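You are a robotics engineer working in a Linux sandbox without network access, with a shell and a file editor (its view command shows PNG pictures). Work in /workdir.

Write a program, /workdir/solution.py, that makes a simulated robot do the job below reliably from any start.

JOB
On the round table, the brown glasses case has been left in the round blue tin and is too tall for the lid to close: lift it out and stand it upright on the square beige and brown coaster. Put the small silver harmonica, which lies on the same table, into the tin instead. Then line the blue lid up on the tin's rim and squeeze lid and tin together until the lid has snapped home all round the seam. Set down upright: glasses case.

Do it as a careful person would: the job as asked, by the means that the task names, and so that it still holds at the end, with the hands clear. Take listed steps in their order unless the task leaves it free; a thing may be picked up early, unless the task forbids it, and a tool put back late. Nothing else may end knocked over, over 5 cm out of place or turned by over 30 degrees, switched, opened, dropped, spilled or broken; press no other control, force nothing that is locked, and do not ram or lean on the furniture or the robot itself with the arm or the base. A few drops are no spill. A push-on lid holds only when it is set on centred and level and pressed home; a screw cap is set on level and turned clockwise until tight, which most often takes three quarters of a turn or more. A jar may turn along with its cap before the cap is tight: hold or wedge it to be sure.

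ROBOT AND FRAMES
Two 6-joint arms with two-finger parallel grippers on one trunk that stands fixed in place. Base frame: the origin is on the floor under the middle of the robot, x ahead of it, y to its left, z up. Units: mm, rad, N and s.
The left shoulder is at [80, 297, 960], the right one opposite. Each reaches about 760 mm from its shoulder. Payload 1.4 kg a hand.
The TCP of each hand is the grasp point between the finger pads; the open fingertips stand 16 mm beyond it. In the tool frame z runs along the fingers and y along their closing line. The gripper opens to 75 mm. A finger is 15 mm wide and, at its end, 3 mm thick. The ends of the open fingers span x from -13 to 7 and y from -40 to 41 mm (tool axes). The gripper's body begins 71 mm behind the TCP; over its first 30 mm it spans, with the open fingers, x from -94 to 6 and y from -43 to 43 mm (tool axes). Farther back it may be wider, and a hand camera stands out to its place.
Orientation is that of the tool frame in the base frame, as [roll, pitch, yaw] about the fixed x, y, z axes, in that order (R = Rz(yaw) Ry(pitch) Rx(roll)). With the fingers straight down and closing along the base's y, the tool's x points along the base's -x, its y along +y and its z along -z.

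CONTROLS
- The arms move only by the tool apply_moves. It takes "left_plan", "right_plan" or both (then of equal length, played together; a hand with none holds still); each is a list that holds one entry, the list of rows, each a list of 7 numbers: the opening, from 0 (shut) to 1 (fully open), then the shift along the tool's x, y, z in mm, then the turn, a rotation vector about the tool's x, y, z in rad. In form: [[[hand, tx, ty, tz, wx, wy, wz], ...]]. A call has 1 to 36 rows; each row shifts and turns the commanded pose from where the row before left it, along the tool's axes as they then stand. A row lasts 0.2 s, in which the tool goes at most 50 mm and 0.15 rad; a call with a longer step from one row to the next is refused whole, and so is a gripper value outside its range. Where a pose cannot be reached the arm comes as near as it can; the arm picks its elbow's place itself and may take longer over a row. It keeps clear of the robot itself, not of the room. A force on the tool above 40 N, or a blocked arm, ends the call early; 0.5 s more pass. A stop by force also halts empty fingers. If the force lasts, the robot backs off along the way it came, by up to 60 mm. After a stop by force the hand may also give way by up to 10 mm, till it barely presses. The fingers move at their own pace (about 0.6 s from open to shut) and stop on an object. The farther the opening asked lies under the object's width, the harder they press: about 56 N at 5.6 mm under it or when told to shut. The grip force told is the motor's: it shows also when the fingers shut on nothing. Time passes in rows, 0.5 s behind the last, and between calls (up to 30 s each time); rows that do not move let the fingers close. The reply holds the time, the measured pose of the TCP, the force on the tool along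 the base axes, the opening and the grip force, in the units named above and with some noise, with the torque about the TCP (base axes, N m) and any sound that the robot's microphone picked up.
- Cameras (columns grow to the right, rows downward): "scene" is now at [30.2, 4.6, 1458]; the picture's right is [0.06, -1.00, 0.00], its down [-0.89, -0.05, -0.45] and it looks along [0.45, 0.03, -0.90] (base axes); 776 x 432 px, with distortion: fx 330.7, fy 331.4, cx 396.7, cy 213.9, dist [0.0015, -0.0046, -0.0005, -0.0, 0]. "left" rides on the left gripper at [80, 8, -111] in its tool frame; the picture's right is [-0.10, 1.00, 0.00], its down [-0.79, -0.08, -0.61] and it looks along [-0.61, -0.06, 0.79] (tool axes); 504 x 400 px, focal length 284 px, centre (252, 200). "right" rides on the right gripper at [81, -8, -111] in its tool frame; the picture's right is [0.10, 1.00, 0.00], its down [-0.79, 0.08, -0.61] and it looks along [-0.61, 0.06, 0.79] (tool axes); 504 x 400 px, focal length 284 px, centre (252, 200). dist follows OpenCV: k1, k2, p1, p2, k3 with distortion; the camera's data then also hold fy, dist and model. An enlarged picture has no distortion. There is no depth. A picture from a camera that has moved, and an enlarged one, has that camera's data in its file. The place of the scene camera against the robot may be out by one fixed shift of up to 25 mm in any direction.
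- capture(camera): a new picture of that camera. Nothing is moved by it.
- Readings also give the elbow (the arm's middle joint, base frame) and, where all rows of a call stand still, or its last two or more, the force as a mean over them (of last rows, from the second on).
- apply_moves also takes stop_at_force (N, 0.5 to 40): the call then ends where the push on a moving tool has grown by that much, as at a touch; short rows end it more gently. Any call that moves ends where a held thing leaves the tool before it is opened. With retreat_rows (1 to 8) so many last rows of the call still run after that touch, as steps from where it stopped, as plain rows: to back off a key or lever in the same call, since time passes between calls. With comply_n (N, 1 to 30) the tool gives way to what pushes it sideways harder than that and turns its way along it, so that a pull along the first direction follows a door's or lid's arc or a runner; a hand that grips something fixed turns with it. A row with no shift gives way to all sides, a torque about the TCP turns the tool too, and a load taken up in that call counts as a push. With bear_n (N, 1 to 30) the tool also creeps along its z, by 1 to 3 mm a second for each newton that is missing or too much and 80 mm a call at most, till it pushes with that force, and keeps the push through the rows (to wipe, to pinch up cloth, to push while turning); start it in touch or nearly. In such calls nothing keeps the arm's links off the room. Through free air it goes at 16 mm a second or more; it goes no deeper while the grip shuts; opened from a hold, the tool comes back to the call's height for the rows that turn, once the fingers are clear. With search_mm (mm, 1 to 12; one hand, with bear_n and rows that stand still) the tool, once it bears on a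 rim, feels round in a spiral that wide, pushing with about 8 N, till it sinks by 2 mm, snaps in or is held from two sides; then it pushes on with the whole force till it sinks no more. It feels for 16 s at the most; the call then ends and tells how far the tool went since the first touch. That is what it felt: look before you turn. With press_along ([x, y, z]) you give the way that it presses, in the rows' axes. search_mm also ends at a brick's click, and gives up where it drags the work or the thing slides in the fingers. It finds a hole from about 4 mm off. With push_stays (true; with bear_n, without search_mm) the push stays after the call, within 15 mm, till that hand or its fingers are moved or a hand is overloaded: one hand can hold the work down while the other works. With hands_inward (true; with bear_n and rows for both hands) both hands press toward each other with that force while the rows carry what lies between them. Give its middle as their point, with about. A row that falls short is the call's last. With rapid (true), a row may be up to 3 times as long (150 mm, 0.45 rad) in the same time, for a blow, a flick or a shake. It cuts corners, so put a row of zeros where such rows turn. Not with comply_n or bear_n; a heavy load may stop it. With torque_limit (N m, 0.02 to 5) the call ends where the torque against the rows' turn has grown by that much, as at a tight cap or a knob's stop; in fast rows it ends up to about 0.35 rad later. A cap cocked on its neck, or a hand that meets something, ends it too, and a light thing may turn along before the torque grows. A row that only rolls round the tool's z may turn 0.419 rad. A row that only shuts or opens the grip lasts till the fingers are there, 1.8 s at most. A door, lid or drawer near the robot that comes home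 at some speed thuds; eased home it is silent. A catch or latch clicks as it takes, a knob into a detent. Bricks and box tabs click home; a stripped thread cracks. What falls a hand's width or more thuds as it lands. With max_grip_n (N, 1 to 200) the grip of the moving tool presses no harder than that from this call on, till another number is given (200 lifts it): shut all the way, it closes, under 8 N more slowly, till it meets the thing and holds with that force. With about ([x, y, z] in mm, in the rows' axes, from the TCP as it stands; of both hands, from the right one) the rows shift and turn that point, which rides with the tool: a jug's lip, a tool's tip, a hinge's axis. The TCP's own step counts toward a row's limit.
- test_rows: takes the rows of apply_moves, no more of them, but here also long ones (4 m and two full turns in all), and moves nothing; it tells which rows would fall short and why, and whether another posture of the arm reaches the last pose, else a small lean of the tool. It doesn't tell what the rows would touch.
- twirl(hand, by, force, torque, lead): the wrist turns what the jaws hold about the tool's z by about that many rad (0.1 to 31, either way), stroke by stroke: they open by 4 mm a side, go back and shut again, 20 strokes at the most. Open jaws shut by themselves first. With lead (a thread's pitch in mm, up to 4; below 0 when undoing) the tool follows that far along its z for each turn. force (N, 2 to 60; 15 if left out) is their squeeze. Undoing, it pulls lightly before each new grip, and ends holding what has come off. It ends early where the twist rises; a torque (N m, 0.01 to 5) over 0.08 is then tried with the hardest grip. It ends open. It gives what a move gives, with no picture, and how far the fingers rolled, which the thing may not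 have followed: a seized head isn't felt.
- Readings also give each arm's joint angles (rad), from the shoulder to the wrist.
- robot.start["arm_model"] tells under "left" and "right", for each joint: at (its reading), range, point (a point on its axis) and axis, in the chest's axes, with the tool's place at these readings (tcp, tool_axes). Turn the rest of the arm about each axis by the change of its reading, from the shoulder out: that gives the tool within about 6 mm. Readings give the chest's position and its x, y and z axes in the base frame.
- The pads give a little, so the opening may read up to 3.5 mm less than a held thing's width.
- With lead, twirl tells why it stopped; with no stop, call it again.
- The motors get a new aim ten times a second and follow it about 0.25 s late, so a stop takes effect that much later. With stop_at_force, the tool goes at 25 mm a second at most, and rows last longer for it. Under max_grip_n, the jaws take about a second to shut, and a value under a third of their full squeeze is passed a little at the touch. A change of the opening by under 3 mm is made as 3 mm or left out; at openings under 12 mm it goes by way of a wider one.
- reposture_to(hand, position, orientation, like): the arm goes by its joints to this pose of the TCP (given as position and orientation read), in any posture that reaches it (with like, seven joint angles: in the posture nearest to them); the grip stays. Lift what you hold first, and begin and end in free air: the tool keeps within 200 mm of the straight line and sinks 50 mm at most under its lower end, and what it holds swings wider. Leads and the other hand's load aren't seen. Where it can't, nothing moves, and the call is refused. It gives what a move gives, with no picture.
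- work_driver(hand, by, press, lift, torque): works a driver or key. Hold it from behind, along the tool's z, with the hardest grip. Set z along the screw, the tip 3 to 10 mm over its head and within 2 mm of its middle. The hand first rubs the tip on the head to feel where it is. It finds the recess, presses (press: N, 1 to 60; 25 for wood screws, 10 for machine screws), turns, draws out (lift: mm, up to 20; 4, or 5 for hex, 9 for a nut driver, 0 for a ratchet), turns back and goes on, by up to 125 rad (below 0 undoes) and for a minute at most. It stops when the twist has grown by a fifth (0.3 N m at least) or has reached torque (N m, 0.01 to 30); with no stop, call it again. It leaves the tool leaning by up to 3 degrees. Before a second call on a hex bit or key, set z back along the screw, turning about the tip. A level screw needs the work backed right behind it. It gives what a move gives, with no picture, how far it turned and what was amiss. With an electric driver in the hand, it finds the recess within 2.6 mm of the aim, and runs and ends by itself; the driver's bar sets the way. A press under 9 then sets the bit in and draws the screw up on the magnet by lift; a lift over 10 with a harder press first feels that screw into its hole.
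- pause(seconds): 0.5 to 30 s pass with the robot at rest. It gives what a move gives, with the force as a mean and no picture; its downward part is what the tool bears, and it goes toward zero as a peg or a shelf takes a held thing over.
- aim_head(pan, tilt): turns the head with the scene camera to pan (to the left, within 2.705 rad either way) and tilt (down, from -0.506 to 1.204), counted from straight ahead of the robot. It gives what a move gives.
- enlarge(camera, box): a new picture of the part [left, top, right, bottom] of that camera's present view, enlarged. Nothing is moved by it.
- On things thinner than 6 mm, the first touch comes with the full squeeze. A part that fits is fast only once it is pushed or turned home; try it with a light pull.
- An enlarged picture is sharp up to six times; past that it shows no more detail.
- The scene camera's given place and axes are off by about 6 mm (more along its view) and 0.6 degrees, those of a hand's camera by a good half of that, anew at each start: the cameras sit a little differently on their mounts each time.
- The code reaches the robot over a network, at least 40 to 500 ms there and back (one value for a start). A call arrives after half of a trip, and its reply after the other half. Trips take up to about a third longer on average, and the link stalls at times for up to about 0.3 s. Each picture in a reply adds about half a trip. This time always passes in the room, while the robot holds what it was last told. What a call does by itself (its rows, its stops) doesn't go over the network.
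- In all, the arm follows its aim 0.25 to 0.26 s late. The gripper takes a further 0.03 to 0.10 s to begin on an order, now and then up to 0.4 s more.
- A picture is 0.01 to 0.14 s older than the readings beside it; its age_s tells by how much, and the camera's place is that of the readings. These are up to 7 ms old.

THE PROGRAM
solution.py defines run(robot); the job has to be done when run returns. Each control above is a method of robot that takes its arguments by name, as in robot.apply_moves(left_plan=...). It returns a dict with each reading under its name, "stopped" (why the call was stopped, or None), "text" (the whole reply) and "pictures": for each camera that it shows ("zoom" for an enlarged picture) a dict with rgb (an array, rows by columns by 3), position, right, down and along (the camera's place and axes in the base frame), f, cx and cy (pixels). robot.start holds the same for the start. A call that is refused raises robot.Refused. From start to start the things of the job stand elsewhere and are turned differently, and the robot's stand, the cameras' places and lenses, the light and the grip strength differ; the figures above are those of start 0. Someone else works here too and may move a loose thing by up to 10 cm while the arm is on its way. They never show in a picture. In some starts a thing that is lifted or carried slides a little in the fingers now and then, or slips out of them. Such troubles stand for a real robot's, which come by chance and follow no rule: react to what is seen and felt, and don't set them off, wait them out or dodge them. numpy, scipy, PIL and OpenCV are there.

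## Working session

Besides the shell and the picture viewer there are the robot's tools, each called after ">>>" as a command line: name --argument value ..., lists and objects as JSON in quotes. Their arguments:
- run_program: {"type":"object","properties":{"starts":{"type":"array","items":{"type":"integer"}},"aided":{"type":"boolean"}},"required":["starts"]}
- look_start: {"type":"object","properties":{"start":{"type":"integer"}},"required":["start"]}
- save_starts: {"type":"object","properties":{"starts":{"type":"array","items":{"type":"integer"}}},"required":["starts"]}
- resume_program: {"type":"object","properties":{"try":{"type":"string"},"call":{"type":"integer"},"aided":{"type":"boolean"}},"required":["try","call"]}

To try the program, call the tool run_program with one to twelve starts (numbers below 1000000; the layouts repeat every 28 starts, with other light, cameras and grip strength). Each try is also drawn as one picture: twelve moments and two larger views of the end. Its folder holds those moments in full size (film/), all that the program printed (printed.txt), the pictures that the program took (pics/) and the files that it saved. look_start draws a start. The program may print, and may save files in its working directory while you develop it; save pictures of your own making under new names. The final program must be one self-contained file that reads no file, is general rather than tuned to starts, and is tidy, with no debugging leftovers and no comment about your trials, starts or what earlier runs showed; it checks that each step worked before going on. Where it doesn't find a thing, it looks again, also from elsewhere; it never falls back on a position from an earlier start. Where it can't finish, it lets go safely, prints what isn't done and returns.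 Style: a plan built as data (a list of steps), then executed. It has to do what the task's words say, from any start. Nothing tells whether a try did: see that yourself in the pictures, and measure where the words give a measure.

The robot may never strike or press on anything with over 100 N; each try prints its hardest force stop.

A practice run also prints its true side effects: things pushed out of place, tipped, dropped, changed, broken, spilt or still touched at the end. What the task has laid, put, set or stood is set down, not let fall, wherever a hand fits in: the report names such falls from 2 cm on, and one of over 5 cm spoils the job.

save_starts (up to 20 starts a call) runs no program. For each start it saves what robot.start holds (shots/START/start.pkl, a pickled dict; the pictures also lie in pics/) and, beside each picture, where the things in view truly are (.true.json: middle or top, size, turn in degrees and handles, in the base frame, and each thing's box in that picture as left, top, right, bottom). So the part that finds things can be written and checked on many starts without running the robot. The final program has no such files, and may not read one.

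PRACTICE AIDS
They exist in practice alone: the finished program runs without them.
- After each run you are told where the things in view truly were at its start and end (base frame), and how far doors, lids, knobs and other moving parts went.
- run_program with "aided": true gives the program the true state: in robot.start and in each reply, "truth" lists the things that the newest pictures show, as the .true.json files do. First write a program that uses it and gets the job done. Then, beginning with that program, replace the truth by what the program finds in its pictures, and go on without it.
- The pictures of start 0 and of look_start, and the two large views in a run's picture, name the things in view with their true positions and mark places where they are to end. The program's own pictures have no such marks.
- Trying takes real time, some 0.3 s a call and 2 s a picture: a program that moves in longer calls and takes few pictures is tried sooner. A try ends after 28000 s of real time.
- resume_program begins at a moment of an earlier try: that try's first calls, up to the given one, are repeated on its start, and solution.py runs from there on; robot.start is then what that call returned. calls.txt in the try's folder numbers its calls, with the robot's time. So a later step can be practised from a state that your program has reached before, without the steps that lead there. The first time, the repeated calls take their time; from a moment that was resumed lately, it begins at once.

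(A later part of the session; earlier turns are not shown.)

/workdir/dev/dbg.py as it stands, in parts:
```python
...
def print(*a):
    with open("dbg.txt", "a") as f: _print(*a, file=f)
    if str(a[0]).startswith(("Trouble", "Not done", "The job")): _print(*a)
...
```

View /workdir/pics/v.png

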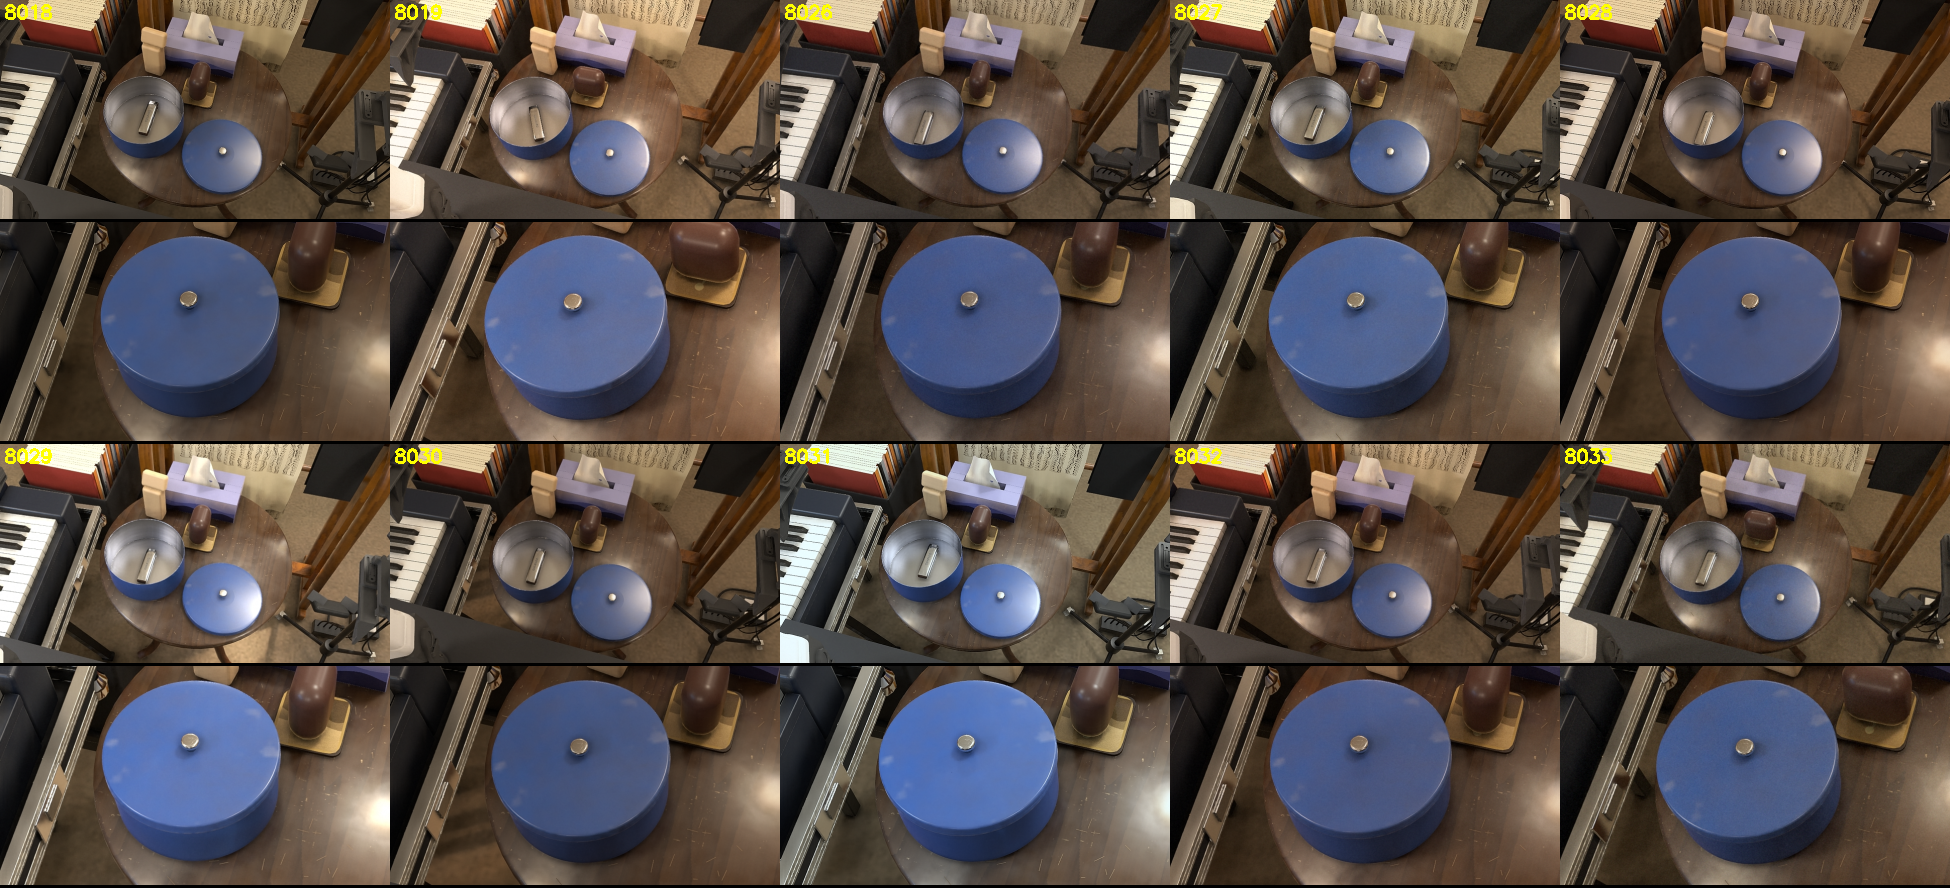

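View /workdir/pics/v2.png

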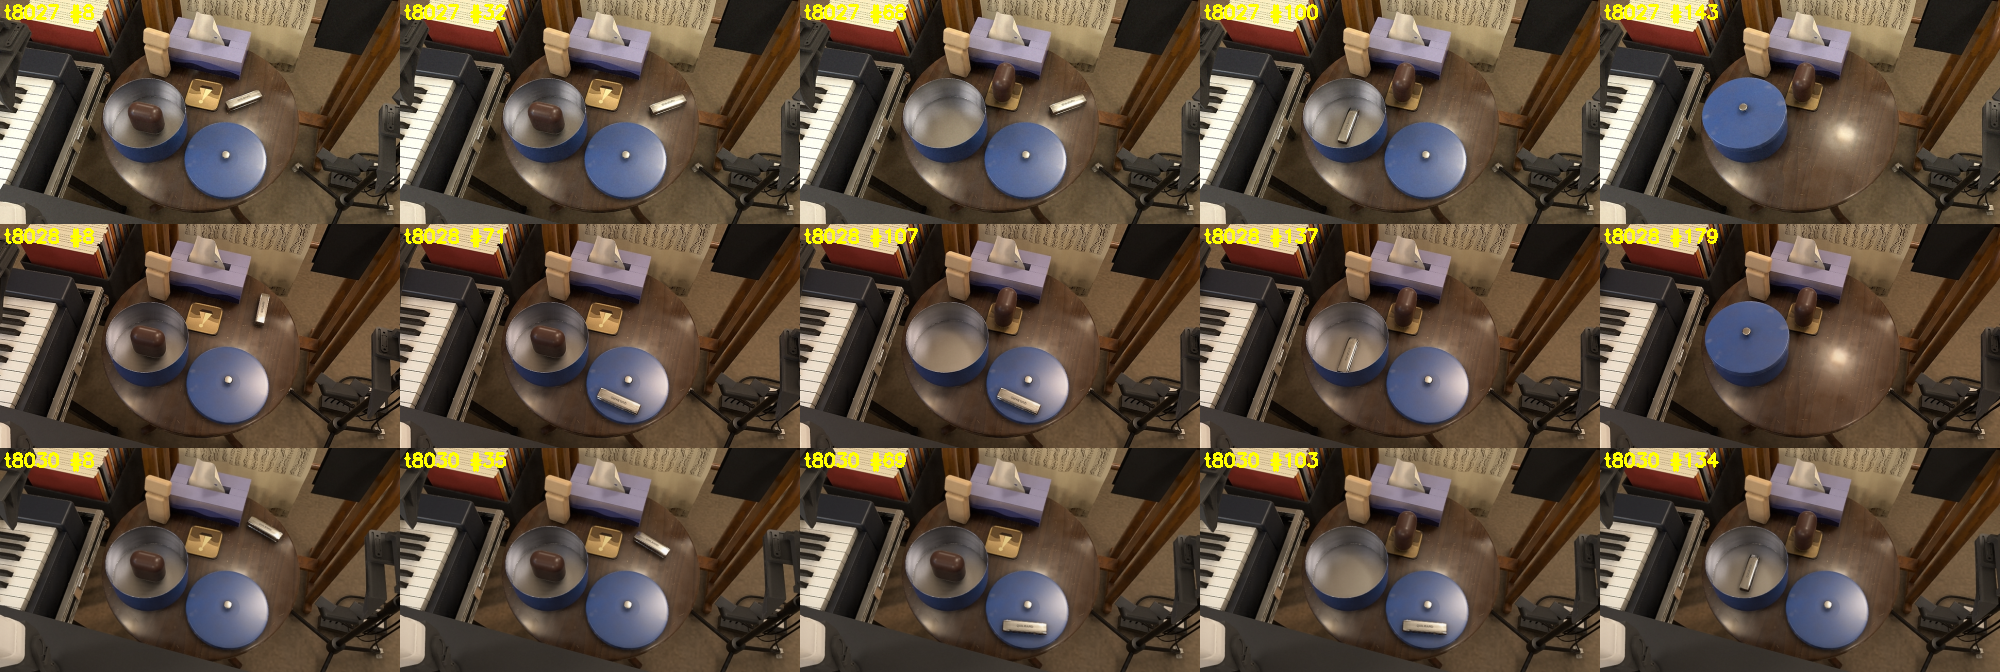

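```bash
cd /workdir/dev; ls ../runs/031_start8028/pics/*png | xargs -n1 basename | sed -n 14,34p | tr '\n' ' '; python3 - <<'E'
import cv2,glob,numpy as np
d="/workdir/runs/031_start8028/pics/"
ps=sorted(glob.glob(d+"*_zoom.png")); big=[p for p in ps if abs(cv2.imread(p).shape[1]/cv2.imread(p).shape[0]-cv2.imread(ps[3]).shape[1]/cv2.imread(ps[3]).shape[0])<0.5]
sel=[ps[3]]+[p for p in ps if 24<int(p.split("/")[-1][:3])<50][:2]
cv2.imwrite("/workdir/pics/v.png",np.hstack([cv2.resize(cv2.imread(p),(400,224),interpolation=cv2.INTER_AREA) for p in sel])); print(sel)
E
```

```text
017_left.png 021_zoom.png 022_right.png 026_right.png 028_right.png 030_right.png 034_zoom.png 035_zoom.png 036_zoom.png 038_zoom.png 039_zoom.png 040_zoom.png 043_right.png 045_right.png 049_right.png 056_right.png 058_right.png 060_right.png 063_right.png 071_zoom.png 072_zoom.png ['/workdir/runs/031_start8028/pics/008_zoom.png', '/workdir/runs/031_start8028/pics/034_zoom.png', '/workdir/runs/031_start8028/pics/035_zoom.png']
```

View /workdir/pics/v.png

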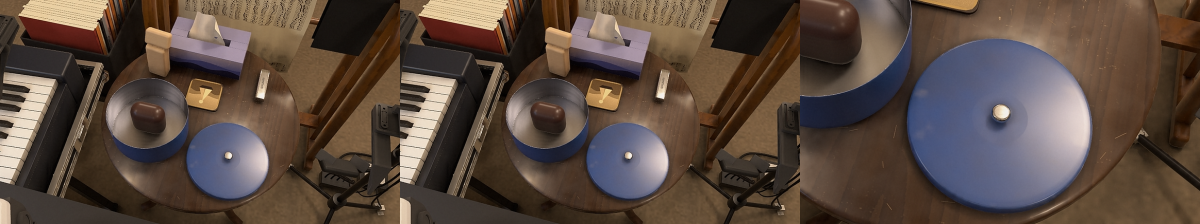

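>>> run_program --starts '[8008,8009,8010,8011,8012,8013,8014,8015,8016]'

```text
start 8008: the program ran to its end; ended at 239 s after 146 calls; force stops 0; side effects: none; picture: runs/032_start8008/film.png
truly, at the start (base frame, mm): glasses case middle [480.0, 230.0, 709.0], turned 90.0 degrees; coaster middle [615.0, 120.0, 662.0], turned 90.0 degrees; harmonica middle [627.0, -46.0, 670.0], turned -169.0 degrees; biscuit tin top [480.0, 230.0, 664.0], turned 90.0 degrees; biscuit tin middle [480.0, 230.0, 702.0], turned 90.0 degrees; lid middle [440.0, 20.0, 677.0], turned 90.0 degrees; controller piano seventh c key middle [314.0, 517.0, 758.0], slid to -0.0 (shut 0.0, open 10.0); controller piano seventh d key middle [340.0, 519.0, 758.0], slid to -0.0 (shut 0.0, open 10.0); controller piano sixth b key middle [295.0, 514.0, 758.0], slid to -0.0 (shut 0.0, open 10.0); controller piano seventh e key middle [365.0, 521.0, 758.0], slid to -0.0 (shut 0.0, open 10.0); controller piano seventh f key middle [385.0, 521.0, 758.0], slid to -0.0 (shut 0.0, open 10.0); controller piano sixth a key middle [270.0, 512.0, 758.0], slid to -0.0 (shut 0.0, open 10.0); controller piano seventh g key middle [410.0, 524.0, 758.0], slid to -0.0 (shut 0.0, open 10.0); controller piano sixth g key middle [245.0, 509.0, 758.0], slid to -0.0 (shut 0.0, open 10.0); controller piano seventh a key middle [435.0, 526.0, 758.0], slid to -0.0 (shut 0.0, open 10.0); controller piano sixth f key middle [220.0, 507.0, 758.0], slid to -0.0 (shut 0.0, open 10.0)
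truly, at the end (base frame, mm): glasses case middle [623.0, 118.0, 710.0], turned 180.0 degrees; coaster middle [615.0, 120.0, 662.0], turned 90.0 degrees; biscuit tin middle [480.0, 230.0, 702.0], turned 90.0 degrees; controller piano sixth g key middle [245.0, 509.0, 758.0], slid to -0.0 (shut 0.0, open 10.0); controller piano sixth f key middle [220.0, 507.0, 758.0], slid to -0.0 (shut 0.0, open 10.0); controller piano sixth a key middle [270.0, 512.0, 758.0], slid to -0.0 (shut 0.0, open 10.0); controller piano sixth f sharp key middle [228.0, 543.0, 770.0], slid to -0.0 (shut 0.0, open 10.0); controller piano sixth g sharp key middle [255.0, 545.0, 770.0], slid to -0.0 (shut 0.0, open 10.0); controller piano sixth e key middle [201.0, 507.0, 758.0], slid to -0.0 (shut 0.0, open 10.0); controller piano sixth a sharp key middle [281.0, 548.0, 770.0], slid to -0.0 (shut 0.0, open 10.0); controller piano sixth b key middle [295.0, 514.0, 758.0], slid to -0.0 (shut 0.0, open 10.0); controller piano sixth d sharp key middle [186.0, 539.0, 770.0], slid to -0.0 (shut 0.0, open 10.0); controller piano sixth d key middle [175.0, 505.0, 758.0], slid to -0.0 (shut 0.0, open 10.0); controller piano seventh c key middle [314.0, 517.0, 758.0], slid to -0.0 (shut 0.0, open 10.0); controller piano sixth c sharp key middle [159.0, 537.0, 770.0], slid to -0.0 (shut 0.0, open 10.0); controller piano seventh c sharp key middle [323.0, 552.0, 770.0], slid to -0.0 (shut 0.0, open 10.0)
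truly, parts that move: controller piano seventh c key slides from 0 (shut) to 10 (open) mm: -0 at the start, -0 to -0 on the way, -0 at the end; controller piano seventh d key slides from 0 (shut) to 10 (open) mm: -0 at the start, -0 to -0 on the way, -0 at the end; controller piano sixth b key slides from 0 (shut) to 10 (open) mm: -0 at the start, -0 to -0 on the way, -0 at the end; controller piano seventh e key slides from 0 (shut) to 10 (open) mm: -0 at the start, -0 to -0 on the way, -0 at the end; controller piano seventh f key slides from 0 (shut) to 10 (open) mm: -0 at the start, -0 to -0 on the way, -0 at the end; controller piano sixth a key slides from 0 (shut) to 10 (open) mm: -0 at the start, -0 to -0 on the way, -0 at the end; controller piano seventh g key slides from 0 (shut) to 10 (open) mm: -0 at the start, -0 to -0 on the way, -0 at the end; controller piano sixth g key slides from 0 (shut) to 10 (open) mm: -0 at the start, -0 to -0 on the way, -0 at the end
Next: bring the harmonica within easy reach of the tin
Next: stand the glasses case on the coaster
Next: lay the harmonica in the tin
Next: line the lid up and press it home
The job is done.

start 8009: the program ran to its end; ended at 177 s after 111 calls; force stops 0; side effects: none; picture: runs/032_start8009/film.png
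truly, at the start (base frame, mm): glasses case middle [430.0, 280.0, 709.0], turned 90.0 degrees; coaster middle [565.0, 170.0, 662.0], turned 90.0 degrees; harmonica middle [561.0, 68.0, 670.0], turned 32.0 degrees; biscuit tin top [430.0, 280.0, 664.0], turned 90.0 degrees; biscuit tin middle [430.0, 280.0, 702.0], turned 90.0 degrees; lid middle [390.0, 70.0, 677.0], turned 90.0 degrees; controller piano seventh d key middle [290.0, 569.0, 758.0], slid to -0.0 (shut 0.0, open 10.0); controller piano seventh c key middle [264.0, 567.0, 758.0], slid to -0.0 (shut 0.0, open 10.0); controller piano sixth b key middle [245.0, 564.0, 758.0], slid to -0.0 (shut 0.0, open 10.0); controller piano seventh e key middle [315.0, 571.0, 758.0], slid to -0.0 (shut 0.0, open 10.0); controller piano seventh f key middle [334.0, 571.0, 758.0], slid to -0.0 (shut 0.0, open 10.0); controller piano sixth a key middle [220.0, 562.0, 758.0], slid to -0.0 (shut 0.0, open 10.0); controller piano seventh g key middle [360.0, 574.0, 758.0], slid to -0.0 (shut 0.0, open 10.0); controller piano sixth g key middle [195.0, 559.0, 758.0], slid to -0.0 (shut 0.0, open 10.0); controller piano seventh a key middle [385.0, 576.0, 758.0], slid to -0.0 (shut 0.0, open 10.0); controller piano sixth f key middle [170.0, 557.0, 758.0], slid to -0.0 (shut 0.0, open 10.0)
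truly, at the end (base frame, mm): glasses case middle [567.0, 168.0, 710.0], turned -180.0 degrees; coaster middle [565.0, 170.0, 662.0], turned 90.0 degrees; biscuit tin middle [430.0, 280.0, 702.0], turned 90.0 degrees; controller piano sixth b key middle [245.0, 564.0, 758.0], slid to -0.0 (shut 0.0, open 10.0); controller piano sixth a key middle [220.0, 562.0, 758.0], slid to -0.0 (shut 0.0, open 10.0); mixer main knob middle [521.0, -333.0, 896.0], turned to 162.0 degrees (shut 0.0, open 270.0); controller piano seventh c key middle [264.0, 567.0, 758.0], slid to -0.0 (shut 0.0, open 10.0); controller piano sixth g key middle [195.0, 559.0, 758.0], slid to -0.0 (shut 0.0, open 10.0); controller piano seventh d key middle [290.0, 569.0, 758.0], slid to -0.0 (shut 0.0, open 10.0); controller piano sixth f key middle [170.0, 557.0, 758.0], slid to -0.0 (shut 0.0, open 10.0); controller piano sixth a sharp key middle [231.0, 598.0, 770.0], slid to -0.0 (shut 0.0, open 10.0); controller piano sixth g sharp key middle [205.0, 595.0, 770.0], slid to -0.0 (shut 0.0, open 10.0); controller piano seventh e key middle [315.0, 571.0, 758.0], slid to -0.0 (shut 0.0, open 10.0); controller piano seventh c sharp key middle [273.0, 601.0, 770.0], slid to -0.0 (shut 0.0, open 10.0); controller piano sixth e key middle [151.0, 557.0, 758.0], slid to -0.0 (shut 0.0, open 10.0); controller piano sixth f sharp key middle [178.0, 593.0, 770.0], slid to -0.0 (shut 0.0, open 10.0)
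truly, parts that move: controller piano seventh d key slides from 0 (shut) to 10 (open) mm: -0 at the start, -0 to -0 on the way, -0 at the end; controller piano seventh c key slides from 0 (shut) to 10 (open) mm: -0 at the start, -0 to -0 on the way, -0 at the end; controller piano sixth b key slides from 0 (shut) to 10 (open) mm: -0 at the start, -0 to -0 on the way, -0 at the end; controller piano seventh e key slides from 0 (shut) to 10 (open) mm: -0 at the start, -0 to -0 on the way, -0 at the end; controller piano seventh f key slides from 0 (shut) to 10 (open) mm: -0 at the start, -0 to -0 on the way, -0 at the end; controller piano sixth a key slides from 0 (shut) to 10 (open) mm: -0 at the start, -0 to -0 on the way, -0 at the end; controller piano seventh g key slides from 0 (shut) to 10 (open) mm: -0 at the start, -0 to -0 on the way, -0 at the end; controller piano sixth g key slides from 0 (shut) to 10 (open) mm: -0 at the start, -0 to -0 on the way, -0 at the end
Next: stand the glasses case on the coaster
Next: lay the harmonica in the tin
Next: line the lid up and press it home
The job is done.

start 8010: the program ran to its end; ended at 230 s after 158 calls; force stops 0; side effects: none; picture: runs/032_start8010/film.png
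truly, at the start (base frame, mm): glasses case middle [380.0, 280.0, 709.0], turned 90.0 degrees; coaster middle [515.0, 170.0, 662.0], turned 90.0 degrees; harmonica middle [595.0, 17.0, 670.0], turned 73.0 degrees; biscuit tin top [380.0, 280.0, 664.0], turned 90.0 degrees; biscuit tin middle [380.0, 280.0, 702.0], turned 90.0 degrees; lid middle [340.0, 70.0, 677.0], turned 90.0 degrees; controller piano seventh f key middle [285.0, 571.0, 758.0], slid to -0.0 (shut 0.0, open 10.0); controller piano seventh e key middle [266.0, 571.0, 758.0], slid to -0.0 (shut 0.0, open 10.0); controller piano seventh g key middle [310.0, 574.0, 758.0], slid to -0.0 (shut 0.0, open 10.0); controller piano seventh d key middle [240.0, 569.0, 758.0], slid to -0.0 (shut 0.0, open 10.0); controller piano seventh a key middle [335.0, 576.0, 758.0], slid to -0.0 (shut 0.0, open 10.0); controller piano seventh c key middle [214.0, 566.0, 758.0], slid to -0.0 (shut 0.0, open 10.0); controller piano sixth b key middle [196.0, 564.0, 758.0], slid to -0.0 (shut 0.0, open 10.0); controller piano seventh b key middle [360.0, 578.0, 758.0], slid to -0.0 (shut 0.0, open 10.0); controller piano seventh f sharp key middle [293.0, 607.0, 770.0], slid to -0.0 (shut 0.0, open 10.0); controller piano seventh d sharp key middle [251.0, 604.0, 770.0], slid to -0.0 (shut 0.0, open 10.0)
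truly, at the end (base frame, mm): glasses case middle [514.0, 170.0, 710.0], turned 90.0 degrees; coaster middle [515.0, 170.0, 662.0], turned 90.0 degrees; biscuit tin middle [380.0, 280.0, 702.0], turned 90.0 degrees; mixer keys level knob middle [448.0, -373.0, 896.0], turned to 162.0 degrees (shut 0.0, open 270.0); mixer gain knob middle [425.0, -413.0, 896.0], turned to 108.0 degrees (shut 0.0, open 270.0); mixer spare plug middle [470.0, -407.0, 945.0], turned 60.0 degrees; mixer mic plug middle [455.0, -433.0, 945.0], turned 60.0 degrees; controller piano seventh d key middle [240.0, 569.0, 758.0], slid to -0.0 (shut 0.0, open 10.0); controller piano seventh c key middle [214.0, 566.0, 758.0], slid to -0.0 (shut 0.0, open 10.0); controller piano seventh e key middle [266.0, 571.0, 758.0], slid to -0.0 (shut 0.0, open 10.0); controller piano sixth b key middle [196.0, 564.0, 758.0], slid to -0.0 (shut 0.0, open 10.0); controller piano seventh f key middle [285.0, 571.0, 758.0], slid to -0.0 (shut 0.0, open 10.0); controller piano sixth a key middle [170.0, 561.0, 758.0], slid to -0.0 (shut 0.0, open 10.0); controller piano seventh g key middle [310.0, 574.0, 758.0], slid to -0.0 (shut 0.0, open 10.0); controller piano seventh c sharp key middle [223.0, 601.0, 770.0], slid to -0.0 (shut 0.0, open 10.0); controller piano seventh d sharp key middle [251.0, 604.0, 770.0], slid to -0.0 (shut 0.0, open 10.0)
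truly, parts that move: controller piano seventh f key slides from 0 (shut) to 10 (open) mm: -0 at the start, -0 to -0 on the way, -0 at the end; controller piano seventh e key slides from 0 (shut) to 10 (open) mm: -0 at the start, -0 to -0 on the way, -0 at the end; controller piano seventh g key slides from 0 (shut) to 10 (open) mm: -0 at the start, -0 to -0 on the way, -0 at the end; controller piano seventh d key slides from 0 (shut) to 10 (open) mm: -0 at the start, -0 to -0 on the way, -0 at the end; controller piano seventh a key slides from 0 (shut) to 10 (open) mm: -0 at the start, -0 to -0 on the way, -0 at the end; controller piano seventh c key slides from 0 (shut) to 10 (open) mm: -0 at the start, -0 to -0 on the way, -0 at the end; controller piano sixth b key slides from 0 (shut) to 10 (open) mm: -0 at the start, -0 to -0 on the way, -0 at the end; controller piano seventh b key slides from 0 (shut) to 10 (open) mm: -0 at the start, -0 to -0 on the way, -0 at the end
Next: bring the harmonica within easy reach of the tin
Next: stand the glasses case on the coaster
Next: lay the harmonica in the tin
Next: line the lid up and press it home
Trouble: the lid slipped out of the fingers
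Next: line the lid up and press it home
The job is done.

start 8011: the program ran to its end; ended at 244 s after 143 calls; force stops 0; side effects: none; picture: runs/032_start8011/film.png
truly, at the start (base frame, mm): glasses case middle [430.0, 230.0, 709.0], turned 90.0 degrees; coaster middle [565.0, 120.0, 662.0], turned 90.0 degrees; harmonica middle [573.0, -48.0, 670.0], turned -151.0 degrees; biscuit tin top [430.0, 230.0, 664.0], turned 90.0 degrees; biscuit tin middle [430.0, 230.0, 702.0], turned 90.0 degrees; lid middle [390.0, 20.0, 677.0], turned 90.0 degrees; controller piano seventh c key middle [264.0, 516.0, 758.0], slid to -0.0 (shut 0.0, open 10.0); controller piano sixth b key middle [246.0, 514.0, 758.0], slid to -0.0 (shut 0.0, open 10.0); controller piano seventh d key middle [290.0, 519.0, 758.0], slid to -0.0 (shut 0.0, open 10.0); controller piano seventh e key middle [316.0, 521.0, 758.0], slid to -0.0 (shut 0.0, open 10.0); controller piano sixth a key middle [220.0, 511.0, 758.0], slid to -0.0 (shut 0.0, open 10.0); controller piano seventh f key middle [335.0, 521.0, 758.0], slid to -0.0 (shut 0.0, open 10.0); controller piano sixth g key middle [195.0, 509.0, 758.0], slid to -0.0 (shut 0.0, open 10.0); controller piano seventh g key middle [360.0, 524.0, 758.0], slid to -0.0 (shut 0.0, open 10.0); controller piano sixth f key middle [170.0, 507.0, 758.0], slid to -0.0 (shut 0.0, open 10.0); controller piano seventh a key middle [385.0, 526.0, 758.0], slid to -0.0 (shut 0.0, open 10.0)
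truly, at the end (base frame, mm): glasses case middle [564.0, 121.0, 710.0], turned 180.0 degrees; coaster middle [565.0, 120.0, 662.0], turned 90.0 degrees; biscuit tin middle [430.0, 230.0, 702.0], turned 90.0 degrees; controller piano sixth b key middle [246.0, 514.0, 758.0], slid to -0.0 (shut 0.0, open 10.0); controller piano sixth a key middle [220.0, 511.0, 758.0], slid to -0.0 (shut 0.0, open 10.0); controller piano seventh c key middle [264.0, 516.0, 758.0], slid to -0.0 (shut 0.0, open 10.0); controller piano sixth a sharp key middle [231.0, 548.0, 770.0], slid to -0.0 (shut 0.0, open 10.0); controller piano sixth g key middle [195.0, 509.0, 758.0], slid to -0.0 (shut 0.0, open 10.0); controller piano sixth g sharp key middle [205.0, 545.0, 770.0], slid to -0.0 (shut 0.0, open 10.0); controller piano seventh c sharp key middle [273.0, 551.0, 770.0], slid to -0.0 (shut 0.0, open 10.0); controller piano seventh d key middle [290.0, 519.0, 758.0], slid to -0.0 (shut 0.0, open 10.0); controller piano sixth f sharp key middle [178.0, 543.0, 770.0], slid to -0.0 (shut 0.0, open 10.0); controller piano sixth f key middle [170.0, 507.0, 758.0], slid to -0.0 (shut 0.0, open 10.0); controller piano seventh d sharp key middle [301.0, 554.0, 770.0], slid to -0.0 (shut 0.0, open 10.0); controller piano seventh e key middle [316.0, 521.0, 758.0], slid to -0.0 (shut 0.0, open 10.0); controller piano seventh f key middle [335.0, 521.0, 758.0], slid to -0.0 (shut 0.0, open 10.0)
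truly, parts that move: controller piano seventh c key slides from 0 (shut) to 10 (open) mm: -0 at the start, -0 to -0 on the way, -0 at the end; controller piano sixth b key slides from 0 (shut) to 10 (open) mm: -0 at the start, -0 to -0 on the way, -0 at the end; controller piano seventh d key slides from 0 (shut) to 10 (open) mm: -0 at the start, -0 to -0 on the way, -0 at the end; controller piano seventh e key slides from 0 (shut) to 10 (open) mm: -0 at the start, -0 to -0 on the way, -0 at the end; controller piano sixth a key slides from 0 (shut) to 10 (open) mm: -0 at the start, -0 to -0 on the way, -0 at the end; controller piano seventh f key slides from 0 (shut) to 10 (open) mm: -0 at the start, -0 to -0 on the way, -0 at the end; controller piano sixth g key slides from 0 (shut) to 10 (open) mm: -0 at the start, -0 to -0 on the way, -0 at the end; controller piano seventh g key slides from 0 (shut) to 10 (open) mm: -0 at the start, -0 to -0 on the way, -0 at the end
Next: bring the harmonica within easy reach of the tin
Next: stand the glasses case on the coaster
Next: lay the harmonica in the tin
Next: line the lid up and press it home
The job is done.

start 8012: the program ran to its end; ended at 289 s after 158 calls; force stops 0; side effects: none; picture: runs/032_start8012/film.png
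truly, at the start (base frame, mm): glasses case middle [430.0, 230.0, 709.0], turned 90.0 degrees; coaster middle [565.0, 120.0, 662.0], turned 90.0 degrees; harmonica middle [596.0, -44.0, 670.0], turned -2.0 degrees; biscuit tin top [430.0, 230.0, 664.0], turned 90.0 degrees; biscuit tin middle [430.0, 230.0, 702.0], turned 90.0 degrees; lid middle [390.0, 20.0, 677.0], turned 90.0 degrees; controller piano sixth b key middle [246.0, 514.0, 758.0], slid to -0.0 (shut 0.0, open 10.0); controller piano seventh c key middle [264.0, 516.0, 758.0], slid to -0.0 (shut 0.0, open 10.0); controller piano seventh d key middle [290.0, 519.0, 758.0], slid to -0.0 (shut 0.0, open 10.0); controller piano sixth a key middle [220.0, 511.0, 758.0], slid to -0.0 (shut 0.0, open 10.0); controller piano seventh e key middle [316.0, 521.0, 758.0], slid to -0.0 (shut 0.0, open 10.0); controller piano sixth g key middle [195.0, 509.0, 758.0], slid to -0.0 (shut 0.0, open 10.0); controller piano seventh f key middle [335.0, 521.0, 758.0], slid to -0.0 (shut 0.0, open 10.0); controller piano sixth f key middle [170.0, 507.0, 758.0], slid to -0.0 (shut 0.0, open 10.0); controller piano seventh g key middle [360.0, 524.0, 758.0], slid to -0.0 (shut 0.0, open 10.0); controller piano seventh c sharp key middle [273.0, 551.0, 770.0], slid to -0.0 (shut 0.0, open 10.0)
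truly, at the end (base frame, mm): glasses case middle [568.0, 122.0, 710.0], turned -180.0 degrees; coaster middle [565.0, 120.0, 662.0], turned 90.0 degrees; biscuit tin middle [430.0, 230.0, 702.0], turned 90.0 degrees; controller piano sixth b key middle [246.0, 514.0, 758.0], slid to -0.0 (shut 0.0, open 10.0); controller piano sixth a key middle [220.0, 511.0, 758.0], slid to -0.0 (shut 0.0, open 10.0); controller piano seventh c key middle [264.0, 516.0, 758.0], slid to -0.0 (shut 0.0, open 10.0); controller piano sixth a sharp key middle [231.0, 548.0, 770.0], slid to -0.0 (shut 0.0, open 10.0); controller piano sixth g key middle [195.0, 509.0, 758.0], slid to -0.0 (shut 0.0, open 10.0); controller piano sixth g sharp key middle [205.0, 545.0, 770.0], slid to -0.0 (shut 0.0, open 10.0); controller piano seventh c sharp key middle [273.0, 551.0, 770.0], slid to -0.0 (shut 0.0, open 10.0); controller piano seventh d key middle [290.0, 519.0, 758.0], slid to -0.0 (shut 0.0, open 10.0); controller piano sixth f sharp key middle [178.0, 543.0, 770.0], slid to -0.0 (shut 0.0, open 10.0); controller piano sixth f key middle [170.0, 507.0, 758.0], slid to -0.0 (shut 0.0, open 10.0); controller piano seventh d sharp key middle [301.0, 554.0, 770.0], slid to -0.0 (shut 0.0, open 10.0); controller piano seventh e key middle [316.0, 521.0, 758.0], slid to -0.0 (shut 0.0, open 10.0); controller piano sixth e key middle [151.0, 507.0, 758.0], slid to -0.0 (shut 0.0, open 10.0)
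truly, parts that move: controller piano sixth b key slides from 0 (shut) to 10 (open) mm: -0 at the start, -0 to -0 on the way, -0 at the end; controller piano seventh c key slides from 0 (shut) to 10 (open) mm: -0 at the start, -0 to -0 on the way, -0 at the end; controller piano seventh d key slides from 0 (shut) to 10 (open) mm: -0 at the start, -0 to -0 on the way, -0 at the end; controller piano sixth a key slides from 0 (shut) to 10 (open) mm: -0 at the start, -0 to -0 on the way, -0 at the end; controller piano seventh e key slides from 0 (shut) to 10 (open) mm: -0 at the start, -0 to -0 on the way, -0 at the end; controller piano sixth g key slides from 0 (shut) to 10 (open) mm: -0 at the start, -0 to -0 on the way, -0 at the end; controller piano seventh f key slides from 0 (shut) to 10 (open) mm: -0 at the start, -0 to -0 on the way, -0 at the end; controller piano sixth f key slides from 0 (shut) to 10 (open) mm: -0 at the start, -0 to -0 on the way, -0 at the end
Next: bring the harmonica within easy reach of the tin
Next: stand the glasses case on the coaster
Next: lay the harmonica in the tin
Next: line the lid up and press it home
Trouble: the lid slipped out of the fingers
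Next: line the lid up and press it home
The job is done.

start 8013: the program ran to its end; ended at 233 s after 144 calls; force stops 0; side effects: none; picture: runs/032_start8013/film.png
truly, at the start (base frame, mm): glasses case middle [480.0, 280.0, 709.0], turned 90.0 degrees; coaster middle [615.0, 170.0, 662.0], turned 90.0 degrees; harmonica middle [677.0, 17.0, 670.0], turned 60.0 degrees; biscuit tin top [480.0, 280.0, 664.0], turned 90.0 degrees; biscuit tin middle [480.0, 280.0, 702.0], turned 90.0 degrees; lid middle [440.0, 70.0, 677.0], turned 90.0 degrees; controller piano sixth a key middle [270.0, 561.0, 758.0], slid to -0.0 (shut 0.0, open 10.0); controller piano sixth b key middle [296.0, 564.0, 758.0], slid to -0.0 (shut 0.0, open 10.0); controller piano sixth g key middle [245.0, 559.0, 758.0], slid to -0.0 (shut 0.0, open 10.0); controller piano seventh c key middle [314.0, 566.0, 758.0], slid to -0.0 (shut 0.0, open 10.0); controller piano sixth f key middle [220.0, 557.0, 758.0], slid to -0.0 (shut 0.0, open 10.0); controller piano seventh d key middle [340.0, 569.0, 758.0], slid to -0.0 (shut 0.0, open 10.0); controller piano sixth e key middle [201.0, 557.0, 758.0], slid to -0.0 (shut 0.0, open 10.0); controller piano seventh e key middle [366.0, 571.0, 758.0], slid to -0.0 (shut 0.0, open 10.0); controller piano sixth d key middle [176.0, 554.0, 758.0], slid to -0.0 (shut 0.0, open 10.0); controller piano seventh f key middle [385.0, 571.0, 758.0], slid to -0.0 (shut 0.0, open 10.0)
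truly, at the end (base frame, mm): glasses case middle [616.0, 170.0, 710.0], turned 180.0 degrees; coaster middle [615.0, 170.0, 662.0], turned 90.0 degrees; biscuit tin middle [482.0, 280.0, 702.0], turned 89.0 degrees; controller piano sixth g key middle [245.0, 559.0, 758.0], slid to -0.0 (shut 0.0, open 10.0); controller piano sixth f key middle [220.0, 557.0, 758.0], slid to -0.0 (shut 0.0, open 10.0); controller piano sixth a key middle [270.0, 561.0, 758.0], slid to -0.0 (shut 0.0, open 10.0); controller piano sixth e key middle [201.0, 557.0, 758.0], slid to -0.0 (shut 0.0, open 10.0); controller piano sixth b key middle [296.0, 564.0, 758.0], slid to -0.0 (shut 0.0, open 10.0); controller piano sixth d key middle [176.0, 554.0, 758.0], slid to -0.0 (shut 0.0, open 10.0); controller piano sixth f sharp key middle [228.0, 593.0, 770.0], slid to -0.0 (shut 0.0, open 10.0); controller piano sixth g sharp key middle [255.0, 595.0, 770.0], slid to -0.0 (shut 0.0, open 10.0); controller piano seventh c key middle [314.0, 566.0, 758.0], slid to -0.0 (shut 0.0, open 10.0); controller piano sixth d sharp key middle [186.0, 589.0, 770.0], slid to -0.0 (shut 0.0, open 10.0); controller piano sixth a sharp key middle [281.0, 598.0, 770.0], slid to -0.0 (shut 0.0, open 10.0); controller piano seventh d key middle [340.0, 569.0, 758.0], slid to -0.0 (shut 0.0, open 10.0); controller piano seventh c sharp key middle [323.0, 601.0, 770.0], slid to -0.0 (shut 0.0, open 10.0)
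truly, parts that move: controller piano sixth a key slides from 0 (shut) to 10 (open) mm: -0 at the start, -0 to -0 on the way, -0 at the end; controller piano sixth b key slides from 0 (shut) to 10 (open) mm: -0 at the start, -0 to -0 on the way, -0 at the end; controller piano sixth g key slides from 0 (shut) to 10 (open) mm: -0 at the start, -0 to -0 on the way, -0 at the end; controller piano seventh c key slides from 0 (shut) to 10 (open) mm: -0 at the start, -0 to -0 on the way, -0 at the end; controller piano sixth f key slides from 0 (shut) to 10 (open) mm: -0 at the start, -0 to -0 on the way, -0 at the end; controller piano seventh d key slides from 0 (shut) to 10 (open) mm: -0 at the start, -0 to -0 on the way, -0 at the end; controller piano sixth e key slides from 0 (shut) to 10 (open) mm: -0 at the start, -0 to -0 on the way, -0 at the end; controller piano seventh e key slides from 0 (shut) to 10 (open) mm: -0 at the start, -0 to -0 on the way, -0 at the end
Next: bring the harmonica within easy reach of the tin
Next: stand the glasses case on the coaster
Next: lay the harmonica in the tin
Next: line the lid up and press it home
The job is done.

start 8014: the program ran to its end; ended at 265 s after 162 calls; force stops 0; side effects: none; picture: runs/032_start8014/film.png
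truly, at the start (base frame, mm): glasses case middle [430.0, 230.0, 709.0], turned 90.0 degrees; coaster middle [565.0, 120.0, 662.0], turned 90.0 degrees; harmonica middle [571.0, 3.0, 670.0], turned -95.0 degrees; biscuit tin top [430.0, 230.0, 664.0], turned 90.0 degrees; biscuit tin middle [430.0, 230.0, 702.0], turned 90.0 degrees; lid middle [390.0, 20.0, 677.0], turned 90.0 degrees; controller piano sixth b key middle [245.0, 514.0, 758.0], slid to -0.0 (shut 0.0, open 10.0); controller piano seventh c key middle [264.0, 517.0, 758.0], slid to -0.0 (shut 0.0, open 10.0); controller piano sixth a key middle [220.0, 512.0, 758.0], slid to -0.0 (shut 0.0, open 10.0); controller piano seventh d key middle [290.0, 519.0, 758.0], slid to -0.0 (shut 0.0, open 10.0); controller piano sixth g key middle [195.0, 509.0, 758.0], slid to -0.0 (shut 0.0, open 10.0); controller piano seventh e key middle [315.0, 521.0, 758.0], slid to -0.0 (shut 0.0, open 10.0); controller piano sixth f key middle [170.0, 507.0, 758.0], slid to -0.0 (shut 0.0, open 10.0); controller piano seventh f key middle [335.0, 521.0, 758.0], slid to -0.0 (shut 0.0, open 10.0); controller piano sixth a sharp key middle [231.0, 548.0, 770.0], slid to -0.0 (shut 0.0, open 10.0); controller piano seventh c sharp key middle [273.0, 551.0, 770.0], slid to -0.0 (shut 0.0, open 10.0)
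truly, at the end (base frame, mm): glasses case middle [565.0, 120.0, 710.0], turned 180.0 degrees; coaster middle [565.0, 120.0, 662.0], turned 90.0 degrees; biscuit tin middle [430.0, 230.0, 702.0], turned 90.0 degrees; controller piano sixth b key middle [245.0, 514.0, 758.0], slid to -0.0 (shut 0.0, open 10.0); controller piano sixth a key middle [220.0, 512.0, 758.0], slid to -0.0 (shut 0.0, open 10.0); controller piano seventh c key middle [264.0, 517.0, 758.0], slid to -0.0 (shut 0.0, open 10.0); controller piano sixth a sharp key middle [231.0, 548.0, 770.0], slid to -0.0 (shut 0.0, open 10.0); controller piano seventh d key middle [290.0, 519.0, 758.0], slid to -0.0 (shut 0.0, open 10.0); controller piano sixth g key middle [195.0, 509.0, 758.0], slid to -0.0 (shut 0.0, open 10.0); controller piano seventh c sharp key middle [273.0, 551.0, 770.0], slid to -0.0 (shut 0.0, open 10.0); controller piano sixth g sharp key middle [205.0, 545.0, 770.0], slid to -0.0 (shut 0.0, open 10.0); controller piano seventh e key middle [315.0, 521.0, 758.0], slid to -0.0 (shut 0.0, open 10.0); controller piano seventh d sharp key middle [301.0, 554.0, 770.0], slid to -0.0 (shut 0.0, open 10.0); controller piano sixth f key middle [170.0, 507.0, 758.0], slid to -0.0 (shut 0.0, open 10.0); controller piano sixth f sharp key middle [178.0, 543.0, 770.0], slid to -0.0 (shut 0.0, open 10.0); controller piano seventh f key middle [335.0, 521.0, 758.0], slid to -0.0 (shut 0.0, open 10.0)
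truly, parts that move: controller piano sixth b key slides from 0 (shut) to 10 (open) mm: -0 at the start, -0 to -0 on the way, -0 at the end; controller piano seventh c key slides from 0 (shut) to 10 (open) mm: -0 at the start, -0 to -0 on the way, -0 at the end; controller piano sixth a key slides from 0 (shut) to 10 (open) mm: -0 at the start, -0 to -0 on the way, -0 at the end; controller piano seventh d key slides from 0 (shut) to 10 (open) mm: -0 at the start, -0 to -0 on the way, -0 at the end; controller piano sixth g key slides from 0 (shut) to 10 (open) mm: -0 at the start, -0 to -0 on the way, -0 at the end; controller piano seventh e key slides from 0 (shut) to 10 (open) mm: -0 at the start, -0 to -0 on the way, -0 at the end; controller piano sixth f key slides from 0 (shut) to 10 (open) mm: -0 at the start, -0 to -0 on the way, -0 at the end; controller piano seventh f key slides from 0 (shut) to 10 (open) mm: -0 at the start, -0 to -0 on the way, -0 at the end
Next: bring the harmonica within easy reach of the tin
Next: stand the glasses case on the coaster
Next: lay the harmonica in the tin
Next: line the lid up and press it home
Trouble: the lid slipped out of the fingers
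Next: line the lid up and press it home
The job is done.

start 8015: the program ran to its end; ended at 230 s after 140 calls; force stops 0; side effects: none; picture: runs/032_start8015/film.png
truly, at the start (base frame, mm): glasses case middle [430.0, 230.0, 709.0], turned 90.0 degrees; coaster middle [565.0, 120.0, 662.0], turned 90.0 degrees; harmonica middle [595.0, -17.0, 670.0], turned 178.0 degrees; biscuit tin middle [430.0, 230.0, 702.0], turned 90.0 degrees; controller piano seventh f key middle [335.0, 521.0, 758.0], slid to -0.0 (shut 0.0, open 10.0); controller piano seventh e key middle [315.0, 521.0, 758.0], slid to -0.0 (shut 0.0, open 10.0); controller piano seventh d key middle [290.0, 519.0, 758.0], slid to -0.0 (shut 0.0, open 10.0); lid middle [390.0, 20.0, 677.0], turned 90.0 degrees; controller piano seventh g key middle [360.0, 524.0, 758.0], slid to -0.0 (shut 0.0, open 10.0); controller piano seventh c key middle [264.0, 517.0, 758.0], slid to -0.0 (shut 0.0, open 10.0); controller piano seventh a key middle [385.0, 526.0, 758.0], slid to -0.0 (shut 0.0, open 10.0); controller piano sixth b key middle [245.0, 514.0, 758.0], slid to -0.0 (shut 0.0, open 10.0); controller piano seventh b key middle [410.0, 528.0, 758.0], slid to -0.0 (shut 0.0, open 10.0); controller piano sixth a key middle [220.0, 512.0, 758.0], slid to -0.0 (shut 0.0, open 10.0); controller piano seventh d sharp key middle [301.0, 554.0, 770.0], slid to -0.0 (shut 0.0, open 10.0); controller piano seventh f sharp key middle [343.0, 558.0, 770.0], slid to -0.0 (shut 0.0, open 10.0)
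truly, at the end (base frame, mm): glasses case middle [566.0, 120.0, 710.0], turned -180.0 degrees; coaster middle [565.0, 120.0, 662.0], turned 90.0 degrees; biscuit tin middle [430.0, 230.0, 702.0], turned 90.0 degrees; controller piano sixth b key middle [245.0, 514.0, 758.0], slid to -0.0 (shut 0.0, open 10.0); controller piano sixth a key middle [220.0, 512.0, 758.0], slid to -0.0 (shut 0.0, open 10.0); controller piano seventh c key middle [264.0, 517.0, 758.0], slid to -0.0 (shut 0.0, open 10.0); controller piano sixth a sharp key middle [231.0, 548.0, 770.0], slid to -0.0 (shut 0.0, open 10.0); controller piano sixth g key middle [195.0, 509.0, 758.0], slid to -0.0 (shut 0.0, open 10.0); controller piano seventh d key middle [290.0, 519.0, 758.0], slid to -0.0 (shut 0.0, open 10.0); controller piano sixth g sharp key middle [205.0, 545.0, 770.0], slid to -0.0 (shut 0.0, open 10.0); controller piano seventh c sharp key middle [273.0, 551.0, 770.0], slid to -0.0 (shut 0.0, open 10.0); controller piano sixth f key middle [170.0, 507.0, 758.0], slid to -0.0 (shut 0.0, open 10.0); controller piano sixth f sharp key middle [178.0, 543.0, 770.0], slid to -0.0 (shut 0.0, open 10.0); controller piano seventh d sharp key middle [301.0, 554.0, 770.0], slid to -0.0 (shut 0.0, open 10.0); controller piano seventh e key middle [315.0, 521.0, 758.0], slid to -0.0 (shut 0.0, open 10.0); controller piano sixth e key middle [151.0, 507.0, 758.0], slid to -0.0 (shut 0.0, open 10.0)
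truly, parts that move: controller piano seventh f key slides from 0 (shut) to 10 (open) mm: -0 at the start, -0 to -0 on the way, -0 at the end; controller piano seventh e key slides from 0 (shut) to 10 (open) mm: -0 at the start, -0 to -0 on the way, -0 at the end; controller piano seventh d key slides from 0 (shut) to 10 (open) mm: -0 at the start, -0 to -0 on the way, -0 at the end; controller piano seventh g key slides from 0 (shut) to 10 (open) mm: -0 at the start, -0 to -0 on the way, -0 at the end; controller piano seventh c key slides from 0 (shut) to 10 (open) mm: -0 at the start, -0 to -0 on the way, -0 at the end; controller piano seventh a key slides from 0 (shut) to 10 (open) mm: -0 at the start, -0 to -0 on the way, -0 at the end; controller piano sixth b key slides from 0 (shut) to 10 (open) mm: -0 at the start, -0 to -0 on the way, -0 at the end; controller piano seventh b key slides from 0 (shut) to 10 (open) mm: -0 at the start, -0 to -0 on the way, -0 at the end
Next: bring the harmonica within easy reach of the tin
Next: stand the glasses case on the coaster
Next: lay the harmonica in the tin
Next: line the lid up and press it home
The job is done.

start 8016: the program ran to its end; ended at 225 s after 159 calls; force stops 0; side effects: none; picture: runs/032_start8016/film.png
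truly, at the start (base frame, mm): glasses case middle [480.0, 230.0, 709.0], turned 90.0 degrees; coaster middle [615.0, 120.0, 662.0], turned 90.0 degrees; harmonica middle [651.0, -31.0, 670.0], turned -152.0 degrees; biscuit tin top [480.0, 230.0, 664.0], turned 90.0 degrees; biscuit tin middle [480.0, 230.0, 702.0], turned 90.0 degrees; lid middle [440.0, 20.0, 677.0], turned 90.0 degrees; controller piano sixth b key middle [295.0, 514.0, 758.0], slid to -0.0 (shut 0.0, open 10.0); controller piano sixth a key middle [270.0, 512.0, 758.0], slid to -0.0 (shut 0.0, open 10.0); controller piano seventh c key middle [314.0, 517.0, 758.0], slid to -0.0 (shut 0.0, open 10.0); controller piano sixth g key middle [245.0, 509.0, 758.0], slid to -0.0 (shut 0.0, open 10.0); controller piano seventh d key middle [340.0, 519.0, 758.0], slid to -0.0 (shut 0.0, open 10.0); controller piano sixth f key middle [220.0, 507.0, 758.0], slid to -0.0 (shut 0.0, open 10.0); controller piano seventh e key middle [365.0, 521.0, 758.0], slid to -0.0 (shut 0.0, open 10.0); controller piano seventh f key middle [385.0, 521.0, 758.0], slid to -0.0 (shut 0.0, open 10.0); controller piano sixth e key middle [201.0, 507.0, 758.0], slid to -0.0 (shut 0.0, open 10.0); controller piano seventh g key middle [410.0, 524.0, 758.0], slid to -0.0 (shut 0.0, open 10.0)
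truly, at the end (base frame, mm): glasses case middle [617.0, 119.0, 710.0], turned 180.0 degrees; coaster middle [615.0, 120.0, 662.0], turned 90.0 degrees; biscuit tin middle [480.0, 230.0, 702.0], turned 90.0 degrees; controller piano sixth g key middle [245.0, 509.0, 758.0], slid to -0.0 (shut 0.0, open 10.0); controller piano sixth f key middle [220.0, 507.0, 758.0], slid to -0.0 (shut 0.0, open 10.0); controller piano sixth a key middle [270.0, 512.0, 758.0], slid to -0.0 (shut 0.0, open 10.0); controller piano sixth e key middle [201.0, 507.0, 758.0], slid to -0.0 (shut 0.0, open 10.0); controller piano sixth f sharp key middle [228.0, 543.0, 770.0], slid to -0.0 (shut 0.0, open 10.0); controller piano sixth g sharp key middle [255.0, 545.0, 770.0], slid to -0.0 (shut 0.0, open 10.0); controller piano sixth b key middle [295.0, 514.0, 758.0], slid to -0.0 (shut 0.0, open 10.0); controller piano sixth a sharp key middle [281.0, 548.0, 770.0], slid to -0.0 (shut 0.0, open 10.0); controller piano sixth d key middle [175.0, 505.0, 758.0], slid to -0.0 (shut 0.0, open 10.0); controller piano sixth d sharp key middle [186.0, 539.0, 770.0], slid to -0.0 (shut 0.0, open 10.0); controller piano seventh c key middle [314.0, 517.0, 758.0], slid to -0.0 (shut 0.0, open 10.0); controller piano sixth c sharp key middle [159.0, 537.0, 770.0], slid to -0.0 (shut 0.0, open 10.0); controller piano seventh c sharp key middle [323.0, 552.0, 770.0], slid to -0.0 (shut 0.0, open 10.0)
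truly, parts that move: controller piano sixth b key slides from 0 (shut) to 10 (open) mm: -0 at the start, -0 to -0 on the way, -0 at the end; controller piano sixth a key slides from 0 (shut) to 10 (open) mm: -0 at the start, -0 to -0 on the way, -0 at the end; controller piano seventh c key slides from 0 (shut) to 10 (open) mm: -0 at the start, -0 to -0 on the way, -0 at the end; controller piano sixth g key slides from 0 (shut) to 10 (open) mm: -0 at the start, -0 to -0 on the way, -0 at the end; controller piano seventh d key slides from 0 (shut) to 10 (open) mm: -0 at the start, -0 to -0 on the way, -0 at the end; controller piano sixth f key slides from 0 (shut) to 10 (open) mm: -0 at the start, -0 to -0 on the way, -0 at the end; controller piano seventh e key slides from 0 (shut) to 10 (open) mm: -0 at the start, -0 to -0 on the way, -0 at the end; controller piano seventh f key slides from 0 (shut) to 10 (open) mm: -0 at the start, -0 to -0 on the way, -0 at the end
Next: bring the harmonica within easy reach of the tin
Trouble: the harmonica is not where it was
Next: bring the harmonica within easy reach of the tin
Next: stand the glasses case on the coaster
Next: lay the harmonica in the tin
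Next: line the lid up and press it home
The job is done.
```

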